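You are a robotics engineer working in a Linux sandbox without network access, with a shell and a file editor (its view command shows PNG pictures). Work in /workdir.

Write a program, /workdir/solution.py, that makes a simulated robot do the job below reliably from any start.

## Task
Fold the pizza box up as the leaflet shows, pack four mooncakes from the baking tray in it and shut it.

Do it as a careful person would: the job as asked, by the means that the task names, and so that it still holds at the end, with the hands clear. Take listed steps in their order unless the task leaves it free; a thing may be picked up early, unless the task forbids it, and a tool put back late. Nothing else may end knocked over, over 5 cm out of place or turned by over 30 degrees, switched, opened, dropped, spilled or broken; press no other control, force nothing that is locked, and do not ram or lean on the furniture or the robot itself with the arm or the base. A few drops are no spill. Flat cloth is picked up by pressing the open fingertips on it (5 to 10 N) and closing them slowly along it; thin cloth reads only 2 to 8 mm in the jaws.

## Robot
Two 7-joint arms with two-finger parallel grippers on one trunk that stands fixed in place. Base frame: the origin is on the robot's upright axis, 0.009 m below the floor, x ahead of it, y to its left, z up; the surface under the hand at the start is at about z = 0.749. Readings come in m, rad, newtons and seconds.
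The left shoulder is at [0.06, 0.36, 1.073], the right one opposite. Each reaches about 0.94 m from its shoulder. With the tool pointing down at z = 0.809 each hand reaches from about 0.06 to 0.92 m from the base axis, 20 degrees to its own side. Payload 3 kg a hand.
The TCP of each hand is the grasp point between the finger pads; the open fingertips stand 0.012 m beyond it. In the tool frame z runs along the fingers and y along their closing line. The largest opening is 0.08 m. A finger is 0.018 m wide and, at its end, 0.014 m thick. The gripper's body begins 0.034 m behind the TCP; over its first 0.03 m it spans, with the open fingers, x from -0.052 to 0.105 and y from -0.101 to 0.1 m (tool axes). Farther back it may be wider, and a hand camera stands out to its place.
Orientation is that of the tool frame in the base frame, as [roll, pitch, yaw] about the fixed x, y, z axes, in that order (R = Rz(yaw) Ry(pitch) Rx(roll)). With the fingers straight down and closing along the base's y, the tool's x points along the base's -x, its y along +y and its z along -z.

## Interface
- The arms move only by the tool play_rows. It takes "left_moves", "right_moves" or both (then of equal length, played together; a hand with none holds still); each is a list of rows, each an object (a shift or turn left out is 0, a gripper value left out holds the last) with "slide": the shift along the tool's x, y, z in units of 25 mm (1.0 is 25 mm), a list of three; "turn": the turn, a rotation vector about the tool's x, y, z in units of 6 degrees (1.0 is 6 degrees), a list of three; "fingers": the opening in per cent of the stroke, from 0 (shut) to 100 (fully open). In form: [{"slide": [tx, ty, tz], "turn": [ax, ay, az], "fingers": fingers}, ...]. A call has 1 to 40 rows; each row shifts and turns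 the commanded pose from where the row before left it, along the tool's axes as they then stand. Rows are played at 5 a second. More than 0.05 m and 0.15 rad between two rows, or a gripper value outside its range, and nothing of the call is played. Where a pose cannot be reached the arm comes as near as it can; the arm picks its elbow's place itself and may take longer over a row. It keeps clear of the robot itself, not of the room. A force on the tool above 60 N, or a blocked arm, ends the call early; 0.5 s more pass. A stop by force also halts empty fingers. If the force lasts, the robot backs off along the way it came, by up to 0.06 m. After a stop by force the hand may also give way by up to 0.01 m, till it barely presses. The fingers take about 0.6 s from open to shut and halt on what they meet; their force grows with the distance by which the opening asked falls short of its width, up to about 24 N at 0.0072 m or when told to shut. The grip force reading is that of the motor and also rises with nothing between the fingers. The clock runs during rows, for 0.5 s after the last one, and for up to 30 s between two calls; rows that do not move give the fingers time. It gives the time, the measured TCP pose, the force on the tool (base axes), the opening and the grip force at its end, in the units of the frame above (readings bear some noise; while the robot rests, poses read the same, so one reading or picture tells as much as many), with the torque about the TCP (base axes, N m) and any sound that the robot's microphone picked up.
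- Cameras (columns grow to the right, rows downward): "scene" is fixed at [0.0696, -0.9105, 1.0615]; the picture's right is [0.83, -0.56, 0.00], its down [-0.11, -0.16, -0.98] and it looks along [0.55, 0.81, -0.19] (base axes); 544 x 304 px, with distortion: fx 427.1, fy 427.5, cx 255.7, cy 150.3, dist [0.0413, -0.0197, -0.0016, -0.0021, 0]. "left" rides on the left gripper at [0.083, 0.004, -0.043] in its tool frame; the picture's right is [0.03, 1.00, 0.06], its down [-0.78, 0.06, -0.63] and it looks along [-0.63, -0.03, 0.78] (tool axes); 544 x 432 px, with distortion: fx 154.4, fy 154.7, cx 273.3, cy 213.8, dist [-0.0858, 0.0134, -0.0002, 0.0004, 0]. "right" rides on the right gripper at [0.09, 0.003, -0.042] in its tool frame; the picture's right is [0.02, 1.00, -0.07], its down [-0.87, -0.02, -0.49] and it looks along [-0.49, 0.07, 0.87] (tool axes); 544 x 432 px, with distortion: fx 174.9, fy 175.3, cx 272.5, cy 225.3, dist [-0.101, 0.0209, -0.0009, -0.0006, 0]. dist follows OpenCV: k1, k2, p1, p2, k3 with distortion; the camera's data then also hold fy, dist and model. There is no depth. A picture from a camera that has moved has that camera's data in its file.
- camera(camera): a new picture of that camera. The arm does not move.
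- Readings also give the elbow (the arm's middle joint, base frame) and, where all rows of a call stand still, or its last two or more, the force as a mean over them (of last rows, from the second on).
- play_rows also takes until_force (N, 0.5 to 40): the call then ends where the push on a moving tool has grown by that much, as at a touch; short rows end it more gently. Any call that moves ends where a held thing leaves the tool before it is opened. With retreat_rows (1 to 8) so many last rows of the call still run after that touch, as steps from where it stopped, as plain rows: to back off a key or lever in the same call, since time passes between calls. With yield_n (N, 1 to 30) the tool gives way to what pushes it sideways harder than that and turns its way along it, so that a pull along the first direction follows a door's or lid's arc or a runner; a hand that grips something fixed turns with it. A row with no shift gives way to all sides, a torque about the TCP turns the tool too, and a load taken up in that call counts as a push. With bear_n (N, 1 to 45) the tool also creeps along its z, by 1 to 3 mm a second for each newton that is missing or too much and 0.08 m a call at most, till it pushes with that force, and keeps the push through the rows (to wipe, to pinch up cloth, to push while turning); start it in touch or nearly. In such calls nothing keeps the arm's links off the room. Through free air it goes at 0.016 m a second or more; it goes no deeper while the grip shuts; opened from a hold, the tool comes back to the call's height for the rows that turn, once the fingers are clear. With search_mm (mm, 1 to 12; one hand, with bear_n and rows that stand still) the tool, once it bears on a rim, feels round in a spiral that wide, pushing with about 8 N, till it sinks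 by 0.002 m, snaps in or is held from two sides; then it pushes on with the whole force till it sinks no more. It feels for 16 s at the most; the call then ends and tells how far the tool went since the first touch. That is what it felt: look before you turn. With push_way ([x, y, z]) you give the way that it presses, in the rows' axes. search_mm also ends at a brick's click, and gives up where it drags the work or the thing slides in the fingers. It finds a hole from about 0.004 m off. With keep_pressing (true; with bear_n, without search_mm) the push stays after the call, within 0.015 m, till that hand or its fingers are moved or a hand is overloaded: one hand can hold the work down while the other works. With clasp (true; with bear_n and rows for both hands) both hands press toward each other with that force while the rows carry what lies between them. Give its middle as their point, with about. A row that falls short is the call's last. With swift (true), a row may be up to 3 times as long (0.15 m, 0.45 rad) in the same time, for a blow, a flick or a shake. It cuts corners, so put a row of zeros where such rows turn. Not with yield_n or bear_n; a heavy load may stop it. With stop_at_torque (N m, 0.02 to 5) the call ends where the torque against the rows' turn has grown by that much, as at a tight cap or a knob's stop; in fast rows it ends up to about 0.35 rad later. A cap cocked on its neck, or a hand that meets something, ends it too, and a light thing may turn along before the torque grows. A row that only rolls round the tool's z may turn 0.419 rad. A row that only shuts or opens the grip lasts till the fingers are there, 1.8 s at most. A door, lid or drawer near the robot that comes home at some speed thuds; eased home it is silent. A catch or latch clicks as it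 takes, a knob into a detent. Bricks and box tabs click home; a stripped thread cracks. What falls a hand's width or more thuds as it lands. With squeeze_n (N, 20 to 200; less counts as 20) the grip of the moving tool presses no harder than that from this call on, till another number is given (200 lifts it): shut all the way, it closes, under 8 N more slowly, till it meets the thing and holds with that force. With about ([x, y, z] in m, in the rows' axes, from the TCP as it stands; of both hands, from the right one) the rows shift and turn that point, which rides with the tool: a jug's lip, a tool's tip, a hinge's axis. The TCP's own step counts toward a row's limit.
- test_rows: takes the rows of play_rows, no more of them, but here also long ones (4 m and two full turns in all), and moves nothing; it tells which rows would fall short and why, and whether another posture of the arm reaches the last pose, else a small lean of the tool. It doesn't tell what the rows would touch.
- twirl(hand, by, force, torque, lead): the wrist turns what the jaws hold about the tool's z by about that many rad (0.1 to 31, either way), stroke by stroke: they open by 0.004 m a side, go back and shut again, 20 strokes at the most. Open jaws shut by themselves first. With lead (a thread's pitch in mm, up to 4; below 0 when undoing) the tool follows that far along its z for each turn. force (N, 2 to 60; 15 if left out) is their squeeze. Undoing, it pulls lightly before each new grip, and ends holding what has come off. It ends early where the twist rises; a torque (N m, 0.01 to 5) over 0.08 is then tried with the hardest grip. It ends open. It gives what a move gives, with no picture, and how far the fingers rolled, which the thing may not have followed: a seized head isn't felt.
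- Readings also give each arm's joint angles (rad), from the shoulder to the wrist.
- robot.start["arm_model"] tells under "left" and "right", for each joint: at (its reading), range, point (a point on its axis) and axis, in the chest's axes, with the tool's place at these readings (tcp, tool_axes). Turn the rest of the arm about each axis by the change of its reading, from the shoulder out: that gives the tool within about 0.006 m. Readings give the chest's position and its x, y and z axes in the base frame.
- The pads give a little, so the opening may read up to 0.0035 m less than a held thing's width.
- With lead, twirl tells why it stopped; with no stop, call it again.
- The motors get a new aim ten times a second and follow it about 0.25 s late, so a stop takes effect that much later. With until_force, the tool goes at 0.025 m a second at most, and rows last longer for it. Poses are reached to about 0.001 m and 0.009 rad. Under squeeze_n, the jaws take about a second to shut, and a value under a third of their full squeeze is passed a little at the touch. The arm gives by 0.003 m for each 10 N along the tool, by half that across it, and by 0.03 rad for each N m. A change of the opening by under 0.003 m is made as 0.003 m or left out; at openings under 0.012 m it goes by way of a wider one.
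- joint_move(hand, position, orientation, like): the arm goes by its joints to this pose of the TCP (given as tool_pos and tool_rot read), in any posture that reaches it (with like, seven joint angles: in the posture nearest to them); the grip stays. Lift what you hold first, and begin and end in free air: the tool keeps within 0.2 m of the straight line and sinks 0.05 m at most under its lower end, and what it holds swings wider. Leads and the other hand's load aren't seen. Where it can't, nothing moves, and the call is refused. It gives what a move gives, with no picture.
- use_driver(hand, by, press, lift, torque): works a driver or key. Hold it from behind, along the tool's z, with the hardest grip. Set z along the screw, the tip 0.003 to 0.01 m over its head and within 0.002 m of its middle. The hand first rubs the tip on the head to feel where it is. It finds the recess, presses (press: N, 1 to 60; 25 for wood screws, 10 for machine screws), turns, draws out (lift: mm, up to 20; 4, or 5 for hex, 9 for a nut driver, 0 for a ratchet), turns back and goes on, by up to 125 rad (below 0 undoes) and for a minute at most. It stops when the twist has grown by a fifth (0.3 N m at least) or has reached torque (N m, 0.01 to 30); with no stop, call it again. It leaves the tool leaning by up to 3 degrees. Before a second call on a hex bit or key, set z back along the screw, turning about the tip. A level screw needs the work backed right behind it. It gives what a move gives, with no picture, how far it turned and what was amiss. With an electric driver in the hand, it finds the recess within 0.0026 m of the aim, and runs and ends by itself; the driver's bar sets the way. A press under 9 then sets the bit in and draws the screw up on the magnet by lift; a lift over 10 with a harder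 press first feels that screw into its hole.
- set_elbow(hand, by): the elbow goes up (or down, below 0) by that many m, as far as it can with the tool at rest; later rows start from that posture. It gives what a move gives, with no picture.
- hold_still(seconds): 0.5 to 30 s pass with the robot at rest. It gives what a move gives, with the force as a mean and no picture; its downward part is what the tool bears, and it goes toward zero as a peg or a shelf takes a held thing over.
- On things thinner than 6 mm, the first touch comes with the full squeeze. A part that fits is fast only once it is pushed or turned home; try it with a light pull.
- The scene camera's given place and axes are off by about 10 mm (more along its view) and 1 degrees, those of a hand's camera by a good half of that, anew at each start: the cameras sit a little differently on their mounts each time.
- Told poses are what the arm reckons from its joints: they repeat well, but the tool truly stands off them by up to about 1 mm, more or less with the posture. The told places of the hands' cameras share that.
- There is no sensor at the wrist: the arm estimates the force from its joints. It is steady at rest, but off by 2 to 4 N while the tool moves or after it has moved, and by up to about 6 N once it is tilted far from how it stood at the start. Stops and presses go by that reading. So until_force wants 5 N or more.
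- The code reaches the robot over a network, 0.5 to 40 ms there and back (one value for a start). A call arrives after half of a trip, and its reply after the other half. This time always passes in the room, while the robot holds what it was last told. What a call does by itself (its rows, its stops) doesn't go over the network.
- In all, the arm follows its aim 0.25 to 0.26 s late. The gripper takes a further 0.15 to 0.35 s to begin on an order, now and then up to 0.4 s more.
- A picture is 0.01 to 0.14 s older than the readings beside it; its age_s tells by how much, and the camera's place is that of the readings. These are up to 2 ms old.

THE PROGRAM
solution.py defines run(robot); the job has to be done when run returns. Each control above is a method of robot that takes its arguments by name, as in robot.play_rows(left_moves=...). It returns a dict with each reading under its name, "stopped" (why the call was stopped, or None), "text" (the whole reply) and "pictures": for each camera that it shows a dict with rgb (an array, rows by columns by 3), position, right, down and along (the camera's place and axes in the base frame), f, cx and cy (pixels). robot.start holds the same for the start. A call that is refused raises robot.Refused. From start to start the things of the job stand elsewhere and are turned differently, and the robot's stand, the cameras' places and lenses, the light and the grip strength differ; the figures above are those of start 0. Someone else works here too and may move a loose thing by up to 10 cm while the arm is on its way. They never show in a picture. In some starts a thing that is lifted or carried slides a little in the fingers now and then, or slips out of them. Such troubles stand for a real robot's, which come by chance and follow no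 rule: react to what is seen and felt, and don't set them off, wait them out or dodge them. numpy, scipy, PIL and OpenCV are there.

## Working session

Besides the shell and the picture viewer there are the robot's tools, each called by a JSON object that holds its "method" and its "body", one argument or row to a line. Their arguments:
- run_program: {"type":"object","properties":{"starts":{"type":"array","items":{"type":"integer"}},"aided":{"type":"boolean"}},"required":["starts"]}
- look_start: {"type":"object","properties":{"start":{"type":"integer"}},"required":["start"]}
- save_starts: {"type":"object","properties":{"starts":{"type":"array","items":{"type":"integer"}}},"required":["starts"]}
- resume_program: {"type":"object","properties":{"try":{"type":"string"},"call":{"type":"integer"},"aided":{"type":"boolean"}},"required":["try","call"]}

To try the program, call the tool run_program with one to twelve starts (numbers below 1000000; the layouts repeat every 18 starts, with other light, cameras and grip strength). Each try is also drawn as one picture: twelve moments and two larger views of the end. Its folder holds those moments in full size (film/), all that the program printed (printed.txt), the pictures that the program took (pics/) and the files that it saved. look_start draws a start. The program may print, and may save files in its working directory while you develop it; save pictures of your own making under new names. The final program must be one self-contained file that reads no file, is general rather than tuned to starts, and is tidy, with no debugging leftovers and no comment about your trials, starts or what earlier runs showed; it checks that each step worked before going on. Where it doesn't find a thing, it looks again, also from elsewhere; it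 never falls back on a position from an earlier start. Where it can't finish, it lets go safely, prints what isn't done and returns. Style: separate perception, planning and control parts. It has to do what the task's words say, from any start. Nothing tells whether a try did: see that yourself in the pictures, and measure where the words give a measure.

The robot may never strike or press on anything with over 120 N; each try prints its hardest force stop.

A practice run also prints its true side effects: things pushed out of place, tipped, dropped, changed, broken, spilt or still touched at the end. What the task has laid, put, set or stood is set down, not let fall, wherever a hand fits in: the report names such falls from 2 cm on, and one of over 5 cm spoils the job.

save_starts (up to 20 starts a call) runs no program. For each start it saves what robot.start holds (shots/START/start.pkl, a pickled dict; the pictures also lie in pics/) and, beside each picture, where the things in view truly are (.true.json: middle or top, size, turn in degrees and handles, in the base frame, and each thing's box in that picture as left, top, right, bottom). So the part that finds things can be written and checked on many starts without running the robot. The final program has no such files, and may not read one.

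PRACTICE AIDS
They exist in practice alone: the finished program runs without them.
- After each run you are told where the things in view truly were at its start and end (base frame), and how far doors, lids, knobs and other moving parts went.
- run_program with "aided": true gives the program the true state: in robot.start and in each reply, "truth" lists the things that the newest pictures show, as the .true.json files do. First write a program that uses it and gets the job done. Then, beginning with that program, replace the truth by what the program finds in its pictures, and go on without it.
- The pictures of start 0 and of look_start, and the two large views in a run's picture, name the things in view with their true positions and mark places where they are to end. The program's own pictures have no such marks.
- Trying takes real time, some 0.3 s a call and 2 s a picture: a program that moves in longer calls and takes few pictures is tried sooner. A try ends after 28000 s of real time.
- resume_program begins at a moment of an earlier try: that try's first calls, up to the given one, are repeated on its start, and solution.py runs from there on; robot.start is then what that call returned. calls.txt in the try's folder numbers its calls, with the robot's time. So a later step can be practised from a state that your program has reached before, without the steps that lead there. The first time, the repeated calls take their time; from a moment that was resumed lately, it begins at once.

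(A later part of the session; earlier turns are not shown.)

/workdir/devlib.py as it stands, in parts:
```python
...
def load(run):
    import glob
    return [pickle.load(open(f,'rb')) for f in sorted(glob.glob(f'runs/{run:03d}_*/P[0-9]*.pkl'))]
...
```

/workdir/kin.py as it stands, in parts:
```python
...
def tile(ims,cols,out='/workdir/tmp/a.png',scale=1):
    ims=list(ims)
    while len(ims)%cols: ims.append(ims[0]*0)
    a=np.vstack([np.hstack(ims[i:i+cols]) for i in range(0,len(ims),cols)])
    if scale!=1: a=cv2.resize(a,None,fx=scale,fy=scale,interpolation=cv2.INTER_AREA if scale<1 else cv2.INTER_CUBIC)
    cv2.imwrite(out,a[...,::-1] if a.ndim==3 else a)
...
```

{"method": "run_program", "body": {
  "starts": [54,55,57,58],
  "aided": true
}}

```text
start 54: the program ran to its end; ended at 743 s after 439 calls; force stops 0; side effects: none; picture: runs/098_start54/film.png
truly, at the start (base frame, m): pizza box middle [0.562, -0.139, 0.75], turned -159.0 degrees; mooncake middle [0.57, 0.201, 0.764], turned 138.0 degrees; pizza box inside top [0.562, -0.141, 0.752], turned -159.0 degrees; mooncake middle [0.432, 0.214, 0.764], turned 69.0 degrees; mooncake middle [0.504, 0.127, 0.764], turned -104.0 degrees; mooncake middle [0.471, 0.26, 0.764], turned -56.0 degrees; baking tray middle [0.503, 0.195, 0.755], turned 46.0 degrees; pizza box left side middle [0.661, -0.102, 0.75], turned to 0.0 degrees (shut 90.0, open 0.0); pizza box back wall middle [0.601, -0.243, 0.75], turned to -0.0 degrees (shut 90.0, open 0.0); box leaflet middle [0.809, -0.042, 0.882], turned -80.0 degrees; pizza box left back ear middle [0.699, -0.205, 0.75], turned to 0.0 degrees (shut 90.0, open 0.0); pizza box front wall middle [0.523, -0.035, 0.75], turned to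 -0.0 degrees (shut 90.0, open 0.0); pizza box right side middle [0.463, -0.176, 0.75], turned to 0.0 degrees (shut 90.0, open 0.0); pizza box left front ear middle [0.621, 0.003, 0.75], turned to -0.0 degrees (shut 90.0, open 0.0); pizza box wall top middle [0.513, -0.01, 0.75], turned to -0.0 degrees (shut 90.0, open 0.0); pizza box right back ear middle [0.502, -0.279, 0.75], turned to 0.0 degrees (shut 90.0, open 0.0)
truly, at the end (base frame, m): pizza box wall top middle [0.509, -0.115, 0.798], turned to 89.4 degrees (shut 90.0, open 0.0); pizza box lid middle [0.529, -0.203, 0.796], turned to 94.4 degrees (shut 90.0, open 0.0); pizza box right lid wing middle [0.455, -0.218, 0.777], turned to 94.0 degrees (shut 90.0, open 0.0); pizza box right side middle [0.449, -0.215, 0.775], turned to 90.5 degrees (shut 90.0, open 0.0); pizza box lid flap middle [0.511, -0.123, 0.773], turned to 85.3 degrees (shut 90.0, open 0.0); pizza box front wall middle [0.508, -0.112, 0.775], turned to 89.4 degrees (shut 90.0, open 0.0); pizza box back wall middle [0.548, -0.282, 0.775], turned to 87.5 degrees (shut 90.0, open 0.0); pizza box left side middle [0.607, -0.178, 0.775], turned to 89.5 degrees (shut 90.0, open 0.0); box leaflet middle [0.809, -0.042, 0.882], turned -80.0 degrees; baking tray middle [0.503, 0.195, 0.755], turned 46.0 degrees
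truly, parts that move: pizza box left side turns from 90 (shut) to 0 (open) degrees: 0 at the start, 0 to 100 on the way, 89.5 at the end; pizza box back wall turns from 90 (shut) to 0 (open) degrees: -0 at the start, -0.6 to 90.5 on the way, 87.5 at the end; pizza box left back ear turns from 90 (shut) to 0 (open) degrees: 0 at the start, 0 to 156.2 on the way, 89.4 at the end; pizza box front wall turns from 90 (shut) to 0 (open) degrees: -0 at the start, -0 to 90.6 on the way, 89.4 at the end; pizza box right side turns from 90 (shut) to 0 (open) degrees: 0 at the start, 0 to 138.8 on the way, 90.5 at the end; pizza box left front ear turns from 90 (shut) to 0 (open) degrees: -0 at the start, -0 to 138.7 on the way, 89.6 at the end; pizza box wall top turns from 90 (shut) to 0 (open) degrees: -0 at the start, -0 to 97.6 on the way, 89.4 at the end; pizza box right back ear turns from 90 (shut) to 0 (open) degrees: 0 at the start, -6.4 to 157.4 on the way, 89.5 at the end
done 439 LOOK 0.99 #0,0,1 y-0 BW=86(88)±1 LID=92(94)±1

start 55: the program ran to its end; ended at 203 s after 116 calls; force stops 1, the hardest at 63 N; side effects: cake box right front ear is still touched; cake box left side is still touched; picture: runs/098_start55/film.png
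truly, at the start (base frame, m): pizza box middle [0.492, -0.052, 0.736], turned -160.0 degrees; mooncake middle [0.471, 0.386, 0.75], turned -133.0 degrees; pizza box inside top [0.492, -0.053, 0.737], turned -160.0 degrees; mooncake middle [0.488, 0.298, 0.75], turned -169.0 degrees; mooncake middle [0.417, 0.323, 0.75], turned -78.0 degrees; mooncake middle [0.53, 0.36, 0.75], turned 72.0 degrees; pizza box left side middle [0.591, -0.015, 0.736], turned to 0.0 degrees (shut 90.0, open 0.0); box leaflet middle [0.793, 0.057, 0.867], turned -76.0 degrees; pizza box left back ear middle [0.628, -0.119, 0.736], turned to 0.0 degrees (shut 90.0, open 0.0); pizza box back wall middle [0.53, -0.156, 0.736], turned to -0.0 degrees (shut 90.0, open 0.0); pizza box left front ear middle [0.552, 0.09, 0.736], turned to -0.0 degrees (shut 90.0, open 0.0); pizza box front wall middle [0.454, 0.053, 0.736], turned to -0.0 degrees (shut 90.0, open 0.0); pizza box left lid wing middle [0.657, -0.225, 0.736], turned to 0.0 degrees (shut 90.0, open 0.0); pizza box wall top middle [0.444, 0.078, 0.736], turned to -0.0 degrees (shut 90.0, open 0.0); baking tray middle [0.484, 0.347, 0.741], turned -116.0 degrees; pizza box right side middle [0.392, -0.088, 0.736], turned to 0.0 degrees (shut 90.0, open 0.0)
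truly, at the end (base frame, m): pizza box middle [0.511, -0.147, 0.74], turned 171.0 degrees; mooncake middle [0.471, 0.386, 0.75], turned -133.0 degrees; pizza box inside top [0.511, -0.149, 0.741], turned 171.0 degrees; mooncake middle [0.488, 0.298, 0.75], turned -169.0 degrees; mooncake middle [0.417, 0.323, 0.75], turned -78.0 degrees; mooncake middle [0.53, 0.36, 0.75], turned 72.0 degrees; pizza box right front ear middle [0.472, -0.043, 0.765], turned to 61.4 degrees (shut 90.0, open 0.0); pizza box left side middle [0.591, -0.161, 0.765], turned to 90.1 degrees (shut 90.0, open 0.0); pizza box left back ear middle [0.574, -0.269, 0.761], turned to 1.0 degrees (shut 90.0, open 0.0); pizza box front wall middle [0.529, -0.038, 0.741], turned to -6.0 degrees (shut 90.0, open 0.0); pizza box wall top middle [0.533, -0.011, 0.739], turned to 1.4 degrees (shut 90.0, open 0.0); pizza box inner wall middle [0.537, 0.016, 0.738], turned to 1.2 degrees (shut 90.0, open 0.0); pizza box back wall middle [0.494, -0.257, 0.737], turned to 2.0 degrees (shut 90.0, open 0.0); pizza box right side middle [0.432, -0.135, 0.763], turned to 92.7 degrees (shut 90.0, open 0.0); pizza box left front ear middle [0.609, -0.05, 0.769], turned to 0.2 degrees (shut 90.0, open 0.0); pizza box right back ear middle [0.414, -0.244, 0.759], turned to -1.3 degrees (shut 90.0, open 0.0)
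truly, parts that move: pizza box left side turns from 90 (shut) to 0 (open) degrees: 0 at the start, 0 to 97.3 on the way, 90.1 at the end; pizza box left back ear turns from 90 (shut) to 0 (open) degrees: 0 at the start, 0 to 1.3 on the way, 1 at the end; pizza box back wall turns from 90 (shut) to 0 (open) degrees: -0 at the start, -0.1 to 12.3 on the way, 2 at the end; pizza box left front ear turns from 90 (shut) to 0 (open) degrees: -0 at the start, -0 to 0.2 on the way, 0.2 at the end; pizza box front wall turns from 90 (shut) to 0 (open) degrees: -0 at the start, -6.5 to 2.8 on the way, -6 at the end; pizza box left lid wing turns from 90 (shut) to 0 (open) degrees: 0 at the start, 0 to 1.4 on the way, 1.4 at the end; pizza box wall top turns from 90 (shut) to 0 (open) degrees: -0 at the start, -0 to 1.4 on the way, 1.4 at the end; pizza box right side turns from 90 (shut) to 0 (open) degrees: 0 at the start, 0 to 139.7 on the way, 92.7 at the end
FAILED 4 fold the front ears in a move ended early (stopped in row 14 (left hand): the force on the tool passed its limit at 63 N (the readings are from after the stop); the commanded pose is now the measured one)
111 LOOK 0.88 #2,-0,1 y-0 RS=80(82)±1 RFE=-0(-1)±1 RBE=0(?)±10
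112 l -119,-130,23 e 1.1,0.1,-0.4 F 0,0,1 w0 #2,-0,1 y-0 t0 LS89 RS82
113 l -83,-50,27 e 0.0,0.0,0.0 F -3,-3,1 w8 #29,14,5 y-0 t2 LS90 RS95 RFE62 FW-6 BW2 stops so far: 1, the hardest at 63 N stopped in row 14 (left hand): the force on the tool passed its limit at 63 N (the readings are from after the stop); the commanded pose is now the me

start 57: the program ran to its end; ended at 778 s after 454 calls; force stops 0; side effects: none; picture: runs/098_start57/film.png
truly, at the start (base frame, m): pizza box middle [0.547, -0.152, 0.75], turned -174.0 degrees; mooncake middle [0.572, 0.393, 0.764], turned -102.0 degrees; pizza box inside top [0.547, -0.153, 0.751], turned -174.0 degrees; mooncake middle [0.516, 0.326, 0.764], turned 44.0 degrees; mooncake middle [0.444, 0.367, 0.764], turned -19.0 degrees; mooncake middle [0.51, 0.455, 0.764], turned -117.0 degrees; pizza box right front ear middle [0.43, -0.051, 0.75], turned to -0.0 degrees (shut 90.0, open 0.0); pizza box front wall middle [0.535, -0.042, 0.75], turned to -0.0 degrees (shut 90.0, open 0.0); pizza box wall top middle [0.532, -0.014, 0.75], turned to -0.0 degrees (shut 90.0, open 0.0); pizza box inner wall middle [0.529, 0.013, 0.75], turned to 0.0 degrees (shut 90.0, open 0.0); pizza box right side middle [0.442, -0.163, 0.75], turned to 0.0 degrees (shut 90.0, open 0.0); pizza box left front ear middle [0.64, -0.029, 0.75], turned to -0.0 degrees (shut 90.0, open 0.0); baking tray middle [0.497, 0.395, 0.755], turned -41.0 degrees; pizza box left side middle [0.652, -0.141, 0.75], turned to 0.0 degrees (shut 90.0, open 0.0); pizza box right back ear middle [0.453, -0.272, 0.75], turned to 0.0 degrees (shut 90.0, open 0.0); pizza box back wall middle [0.558, -0.262, 0.75], turned to -0.0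 degrees (shut 90.0, open 0.0)
truly, at the end (base frame, m): pizza box middle [0.542, -0.118, 0.75], turned -164.0 degrees; pizza box wall top middle [0.518, -0.038, 0.798], turned to 87.3 degrees (shut 90.0, open 0.0); pizza box lid middle [0.544, -0.125, 0.796], turned to 93.6 degrees (shut 90.0, open 0.0); pizza box right lid wing middle [0.47, -0.144, 0.778], turned to 94.1 degrees (shut 90.0, open 0.0); pizza box lid flap middle [0.52, -0.046, 0.775], turned to 86.1 degrees (shut 90.0, open 0.0); pizza box right side middle [0.464, -0.141, 0.774], turned to 91.2 degrees (shut 90.0, open 0.0); pizza box inner wall middle [0.519, -0.042, 0.775], turned to 91.8 degrees (shut 90.0, open 0.0); pizza box front wall middle [0.517, -0.035, 0.774], turned to 89.4 degrees (shut 90.0, open 0.0); pizza box back wall middle [0.566, -0.202, 0.774], turned to 87.4 degrees (shut 90.0, open 0.0); pizza box left side middle [0.62, -0.095, 0.774], turned to 89.4 degrees (shut 90.0, open 0.0); box leaflet middle [0.843, -0.056, 0.881], turned -66.0 degrees
truly, parts that move: pizza box right front ear turns from 90 (shut) to 0 (open) degrees: -0 at the start, -5.6 to 137.9 on the way, 89.6 at the end; pizza box front wall turns from 90 (shut) to 0 (open) degrees: -0 at the start, -0 to 90.7 on the way, 89.4 at the end; pizza box wall top turns from 90 (shut) to 0 (open) degrees: -0 at the start, -0 to 90.9 on the way, 87.3 at the end; pizza box inner wall turns from 90 (shut) to 0 (open) degrees: 0 at the start, 0 to 106.7 on the way, 91.8 at the end; pizza box right side turns from 90 (shut) to 0 (open) degrees: 0 at the start, 0 to 138.5 on the way, 91.2 at the end; pizza box left front ear turns from 90 (shut) to 0 (open) degrees: -0 at the start, -0 to 136.7 on the way, 89.6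 at the end; pizza box left side turns from 90 (shut) to 0 (open) degrees: 0 at the start, 0 to 95.5 on the way, 89.4 at the end; pizza box right back ear turns from 90 (shut) to 0 (open) degrees: 0 at the start, -5.8 to 155.3 on the way, 89.5 at the end
done 454 LOOK 0.99 #3,-0,0 y-1 BW=85(87)±1 LID=93(94)±1

start 58: the program ran to its end; ended at 737 s after 428 calls; force stops 0; side effects: none; picture: runs/098_start58/film.png
truly, at the start (base frame, m): pizza box middle [0.556, -0.194, 0.734], turned 116.0 degrees; mooncake middle [0.559, 0.111, 0.748], turned -72.0 degrees; pizza box inside top [0.555, -0.195, 0.736], turned 116.0 degrees; mooncake middle [0.64, 0.153, 0.748], turned -3.0 degrees; mooncake middle [0.58, 0.169, 0.748], turned -127.0 degrees; mooncake middle [0.645, 0.086, 0.748], turned -27.0 degrees; box leaflet middle [0.837, -0.277, 0.866], turned -100.0 degrees; baking tray middle [0.611, 0.132, 0.739], turned -15.0 degrees; pizza box front wall middle [0.656, -0.146, 0.734], turned to -0.0 degrees (shut 90.0, open 0.0); pizza box left front ear middle [0.703, -0.241, 0.734], turned to -0.0 degrees (shut 90.0, open 0.0); pizza box left side middle [0.602, -0.289, 0.734], turned to -0.0 degrees (shut 90.0, open 0.0); pizza box wall top middle [0.681, -0.134, 0.734], turned to 0.0 degrees (shut 90.0, open 0.0); pizza box inner wall middle [0.705, -0.123, 0.734], turned to 0.0 degrees (shut 90.0, open 0.0); pizza box right front ear middle [0.612, -0.05, 0.734], turned to 0.0 degrees (shut 90.0, open 0.0); pizza box right side middle [0.511, -0.099, 0.734], turned to 0.0 degrees (shut 90.0, open 0.0); pizza box back wall middle [0.456, -0.242, 0.734], turned to 0.0 degrees (shut 90.0, open 0.0)
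truly, at the end (base frame, m): pizza box middle [0.49, -0.228, 0.734], turned -177.0 degrees; pizza box wall top middle [0.485, -0.144, 0.782], turned to 89.4 degrees (shut 90.0, open 0.0); pizza box lid middle [0.49, -0.235, 0.78], turned to 94.3 degrees (shut 90.0, open 0.0); pizza box right lid wing middle [0.414, -0.236, 0.761], turned to 94.0 degrees (shut 90.0, open 0.0); pizza box right side middle [0.409, -0.232, 0.759], turned to 91.0 degrees (shut 90.0, open 0.0); pizza box inner wall middle [0.485, -0.148, 0.759], turned to 89.8 degrees (shut 90.0, open 0.0); pizza box lid flap middle [0.486, -0.153, 0.758], turned to 85.4 degrees (shut 90.0, open 0.0); pizza box front wall middle [0.485, -0.141, 0.759], turned to 89.4 degrees (shut 90.0, open 0.0); pizza box back wall middle [0.495, -0.315, 0.759], turned to 87.5 degrees (shut 90.0, open 0.0); pizza box left side middle [0.571, -0.223, 0.759], turned to 89.5 degrees (shut 90.0, open 0.0); box leaflet middle [0.837, -0.277, 0.866], turned -100.0 degrees; baking tray middle [0.611, 0.132, 0.739], turned -15.0 degrees
truly, parts that move: pizza box front wall turns from 90 (shut) to 0 (open) degrees: -0 at the start, -0 to 90.7 on the way, 89.4 at the end; pizza box left front ear turns from 90 (shut) to 0 (open) degrees: -0 at the start, -0 to 137.6 on the way, 89.6 at the end; pizza box left side turns from 90 (shut) to 0 (open) degrees: -0 at the start, -0 to 98.3 on the way, 89.5 at the end; pizza box wall top turns from 90 (shut) to 0 (open) degrees: 0 at the start, 0 to 96.4 on the way, 89.4 at the end; pizza box inner wall turns from 90 (shut) to 0 (open) degrees: 0 at the start, 0 to 107.8 on the way, 89.8 at the end; pizza box right front ear turns from 90 (shut) to 0 (open) degrees: 0 at the start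, -4.2 to 140 on the way, 89.6 at the end; pizza box right side turns from 90 (shut) to 0 (open) degrees: 0 at the start, 0 to 138 on the way, 91 at the end; pizza box back wall turns from 90 (shut) to 0 (open) degrees: 0 at the start, -0.6 to 90.5 on the way, 87.5 at the end
done 428 LOOK 0.98 #1,0,1 y-0 BW=86(88)±1 LID=93(94)±1
```

```bash
cd /workdir && for d in runs/09[458]*; do [ -f $d/mark_4.pkl ] && echo "$(basename $d) $(sed -n '/== 4/,/== 5/p' $d/log.txt | grep LOOK | cut -d' ' -f4,6) | $(sed -n '/== 4/,/== 5/p' $d/log.txt | grep -A2 LOOK | tail -1 | sed 's/[LR]BE~\?-\?[0-9]* \?//g' | cut -c6-100)"; done; cat > tmp/q.py <<'EOF'
from kin import *
ims=[]
for f in sorted(glob.glob('runs/098_start55/P*.pkl'))[-3:]:
    (h,pic),=pickle.load(open(f,'rb'))['pictures'].items(); ims.append(pic['rgb'])
tile([cv2.resize(ims[0][130:350,130:410],(700,550),interpolation=cv2.INTER_CUBIC),cv2.resize(ims[2][190:300,180:320],(700,550),interpolation=cv2.INTER_CUBIC)],2)
EOF
./q tmp/q.py; sed -n 14,48p src/model.py
```

```text
094_start26 #1,1,1 RS=82(82)±1 |  -67,-48,25 e -0.8,0.2,1.1 F -1,-1,0 w0 #1,1,1 y0 t0 LS90 RS84 RFE140
094_start30 #1,1,1 RS=83(82)±1 |  -66,-49,25 e 0.1,0.1,0.7 F -4,1,1 w0 #2,0,1 y0 t0 LS90 RS84 RFE140
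094_start42 #1,-0,2 RS=80(81)±1 |  -65,-48,25 e 0.6,0.3,1.3 F 0,1,0 w0 #1,0,2 y-0 t0 LS90 RS84 RFE141
094_start48 #0,0,1 RS=80(80)±1 |  -66,-49,25 e 0.2,-0.5,1.0 F -4,0,3 w0 #0,0,1 y0 t0 LS90 RS83 RFE142
094_start49 #0,1,2 RS=80(81)±1 |  -66,-48,23 e 0.2,0.8,-0.8 F -2,-1,0 w0 #-0,1,2 y0 t0 LS90 RS84 RFE142
094_start50 #2,-1,1 RS=82(81)±1 |  -66,-47,24 e 0.1,1.7,0.3 F -0,1,1 w0 #3,-0,1 y-0 t0 LS90 RS84 RFE138
094_start51 #0,-1,1 RS=81(?)±1 |  -66,-48,25 e 0.1,0.3,0.5 F -2,2,-0 w0 #1,-0,1 y0 t0 LS90 RS84 RFE140
095_start52 #1,-1,2 RS=80(81)±1 |  -65,-49,26 e 0.7,-0.4,1.7 F 0,1,1 w0 #1,-1,2 y0 t0 LS90 RS84 RFE141 stops so far: 1, the harde
095_start53 #1,-1,1 RS=80(?)±1 |  -66,-48,26 e 0.0,0.3,1.4 F -0,1,2 w0 #1,-1,1 y0 t0 LS90 RS83 RFE141
095_start55 #1,-0,1 RS=79(81)±1 |  -66,-48,24 e -0.3,0.2,0.6 F -2,-0,2 w0 #2,-1,1 y0 t0 LS89 RS85 RFE139
095_start56 #1,-1,2 RS=80(81)±1 |  -66,-49,24 e -0.5,-0.7,0.3 F -3,-3,0 w0 #1,-1,2 y1 t0 LS89 RS84 RFE140
095_start57 #2,-2,0 RS=82(?)±1 |  -66,-48,25 e -0.7,0.5,1.5 F -3,-0,-1 w0 #3,-1,0 y0 t0 LS89 RS85 RFE135
095_start58 #0,1,1 RS=80(?)±1 |  -66,-50,24 e 0.2,-1.0,0.4 F -0,0,1 w0 #2,0,1 y0 t0 LS89 RS82 RFE140
095_start59 #0,0,1 RS=81(81)±1 |  -65,-50,25 e 1.1,-1.0,1.1 F -3,0,2 w0 #0,0,1 y-0 t0 LS90 RS84 RFE143
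095_start60 #-0,-1,1 RS=79(80)±1 |  -66,-49,27 e 0.1,-0.3,2.6 F -2,0,1 w0 #1,-0,1 y0 t0 LS90 RS83 RFE139
095_start61 #1,-0,1 RS=81(?)±1 |  -66,-48,25 e -0.4,0.2,1.4 F -0,1,1 w0 #1,-0,1 y-0 t0 LS89 RS84 RFE141
095_start63 #2,1,1 RS=81(?)±1 |  -66,-48,25 e 0.3,0.6,1.0 F -0,-2,1 w0 #2,1,1 y-0 t0 LS89 RS85 RFE139
095_start64 #-0,-0,1 RS=81(81)±1 |  -66,-49,26 e -0.1,-0.1,1.5 F -2,-3,-2 w0 #1,-1,1 y1 t0 LS90 RS83 RFE140
098_start54 #-0,0,1 RS=81(?)±1 |  -65,-48,26 e 1.0,0.8,1.8 F -1,1,2 w0 #1,0,1 y1 t0 LS90 RS84 RFE142
098_start55 #2,-0,1 RS=80(82)±1 |  -83,-50,27 e 0.0,0.0,0.0 F -3,-3,1 w8 #29,14,5 y-0 t2 LS90 RS95 RFE62 FW-6 BW2 stops so far: 1
098_start57 #2,-1,0 RS=82(?)±1 |  -65,-49,25 e 0.7,-0.5,0.9 F -4,-2,1 w0 #3,-0,0 y0 t0 LS89 RS84 RFE138
098_start58 #0,0,1 RS=80(80)±1 |  -66,-49,26 e 0.2,-0.1,1.8 F -1,0,-0 w0 #1,0,1 y0 t0 LS90 RS84 RFE140
SIDE_NAME = {FAR: "far", NEAR: "near"}


def strip(x0, half0, x1, half1):
    return [(x0, half0), (x1, half1), (x1, -half1), (x0, -half0)]


def cut_panels():
    """name: (parent, a point of the crease, bearing across the crease, outline on the flat blank)."""
    inner = -LID_ROOT - WALL_TOP
    panels = {
        "floor": (None, (0, 0), 0, strip(-HALF_LENGTH, HALF_WIDTH, HALF_LENGTH, HALF_WIDTH)),
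        "front": ("floor", (-HALF_LENGTH, 0), 180, strip(-HALF_LENGTH, 82, -LID_ROOT, 82)),
        "top": ("front", (-LID_ROOT, 0), 180, strip(-LID_ROOT, 79, inner, 79)),
        "inner": ("top", (inner, 0), 180, strip(inner, 78, -188, 76)),
        "back": ("floor", (HALF_LENGTH, 0), 0, strip(HALF_LENGTH, 82, LID_ROOT, 82)),
        "lid": ("back", (LID_ROOT, 0), 0, strip(LID_ROOT, LID_HALF_WIDTH, LID_END, LID_HALF_WIDTH)),
        "flap": ("lid", (LID_END, 0), 0, strip(LID_END, 72, 339, 61)),
    }
    for side, name in SIDE_NAME.items():
        for part, parent, point, bearing, outline in (
                ("side", "floor", (0, HALF_WIDTH), 90,
                 [(-EAR_ROOT, HALF_WIDTH), (-EAR_ROOT, 129.6), (EAR_ROOT, 129.6), (EAR_ROOT, HALF_WIDTH)]),
                ("front ear", name + " side", (-EAR_ROOT, 0), 180,
                 [(-EAR_ROOT, 84.5), (-143.5, 84.5), (-143.5, 118), (-125, 128), (-EAR_ROOT, 128)]),
                ("back ear", name + " side", (EAR_ROOT, 0), 0,
                 [(EAR_ROOT, 84.5), (138.8, 84.5), (138.8, 118), (120, 128), (EAR_ROOT, 128)]),
                ("tab", "inner", (-188, 0), 180, [(-188, 29), (-190.5, 29), (-190.5, 61), (-188, 61)]),
                ("wing", "lid", (0, LID_HALF_WIDTH), 90,
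                 [(140, LID_HALF_WIDTH), (151.5, 97), (184, 117.4), (277.7, 117.4), (292.7, LID_HALF_WIDTH)])):
            panels[name + " " + part] = (parent, (point[0], side * point[1]), side * bearing,
                                         [(x, side * y) for x, y in outline])
    return panels
```

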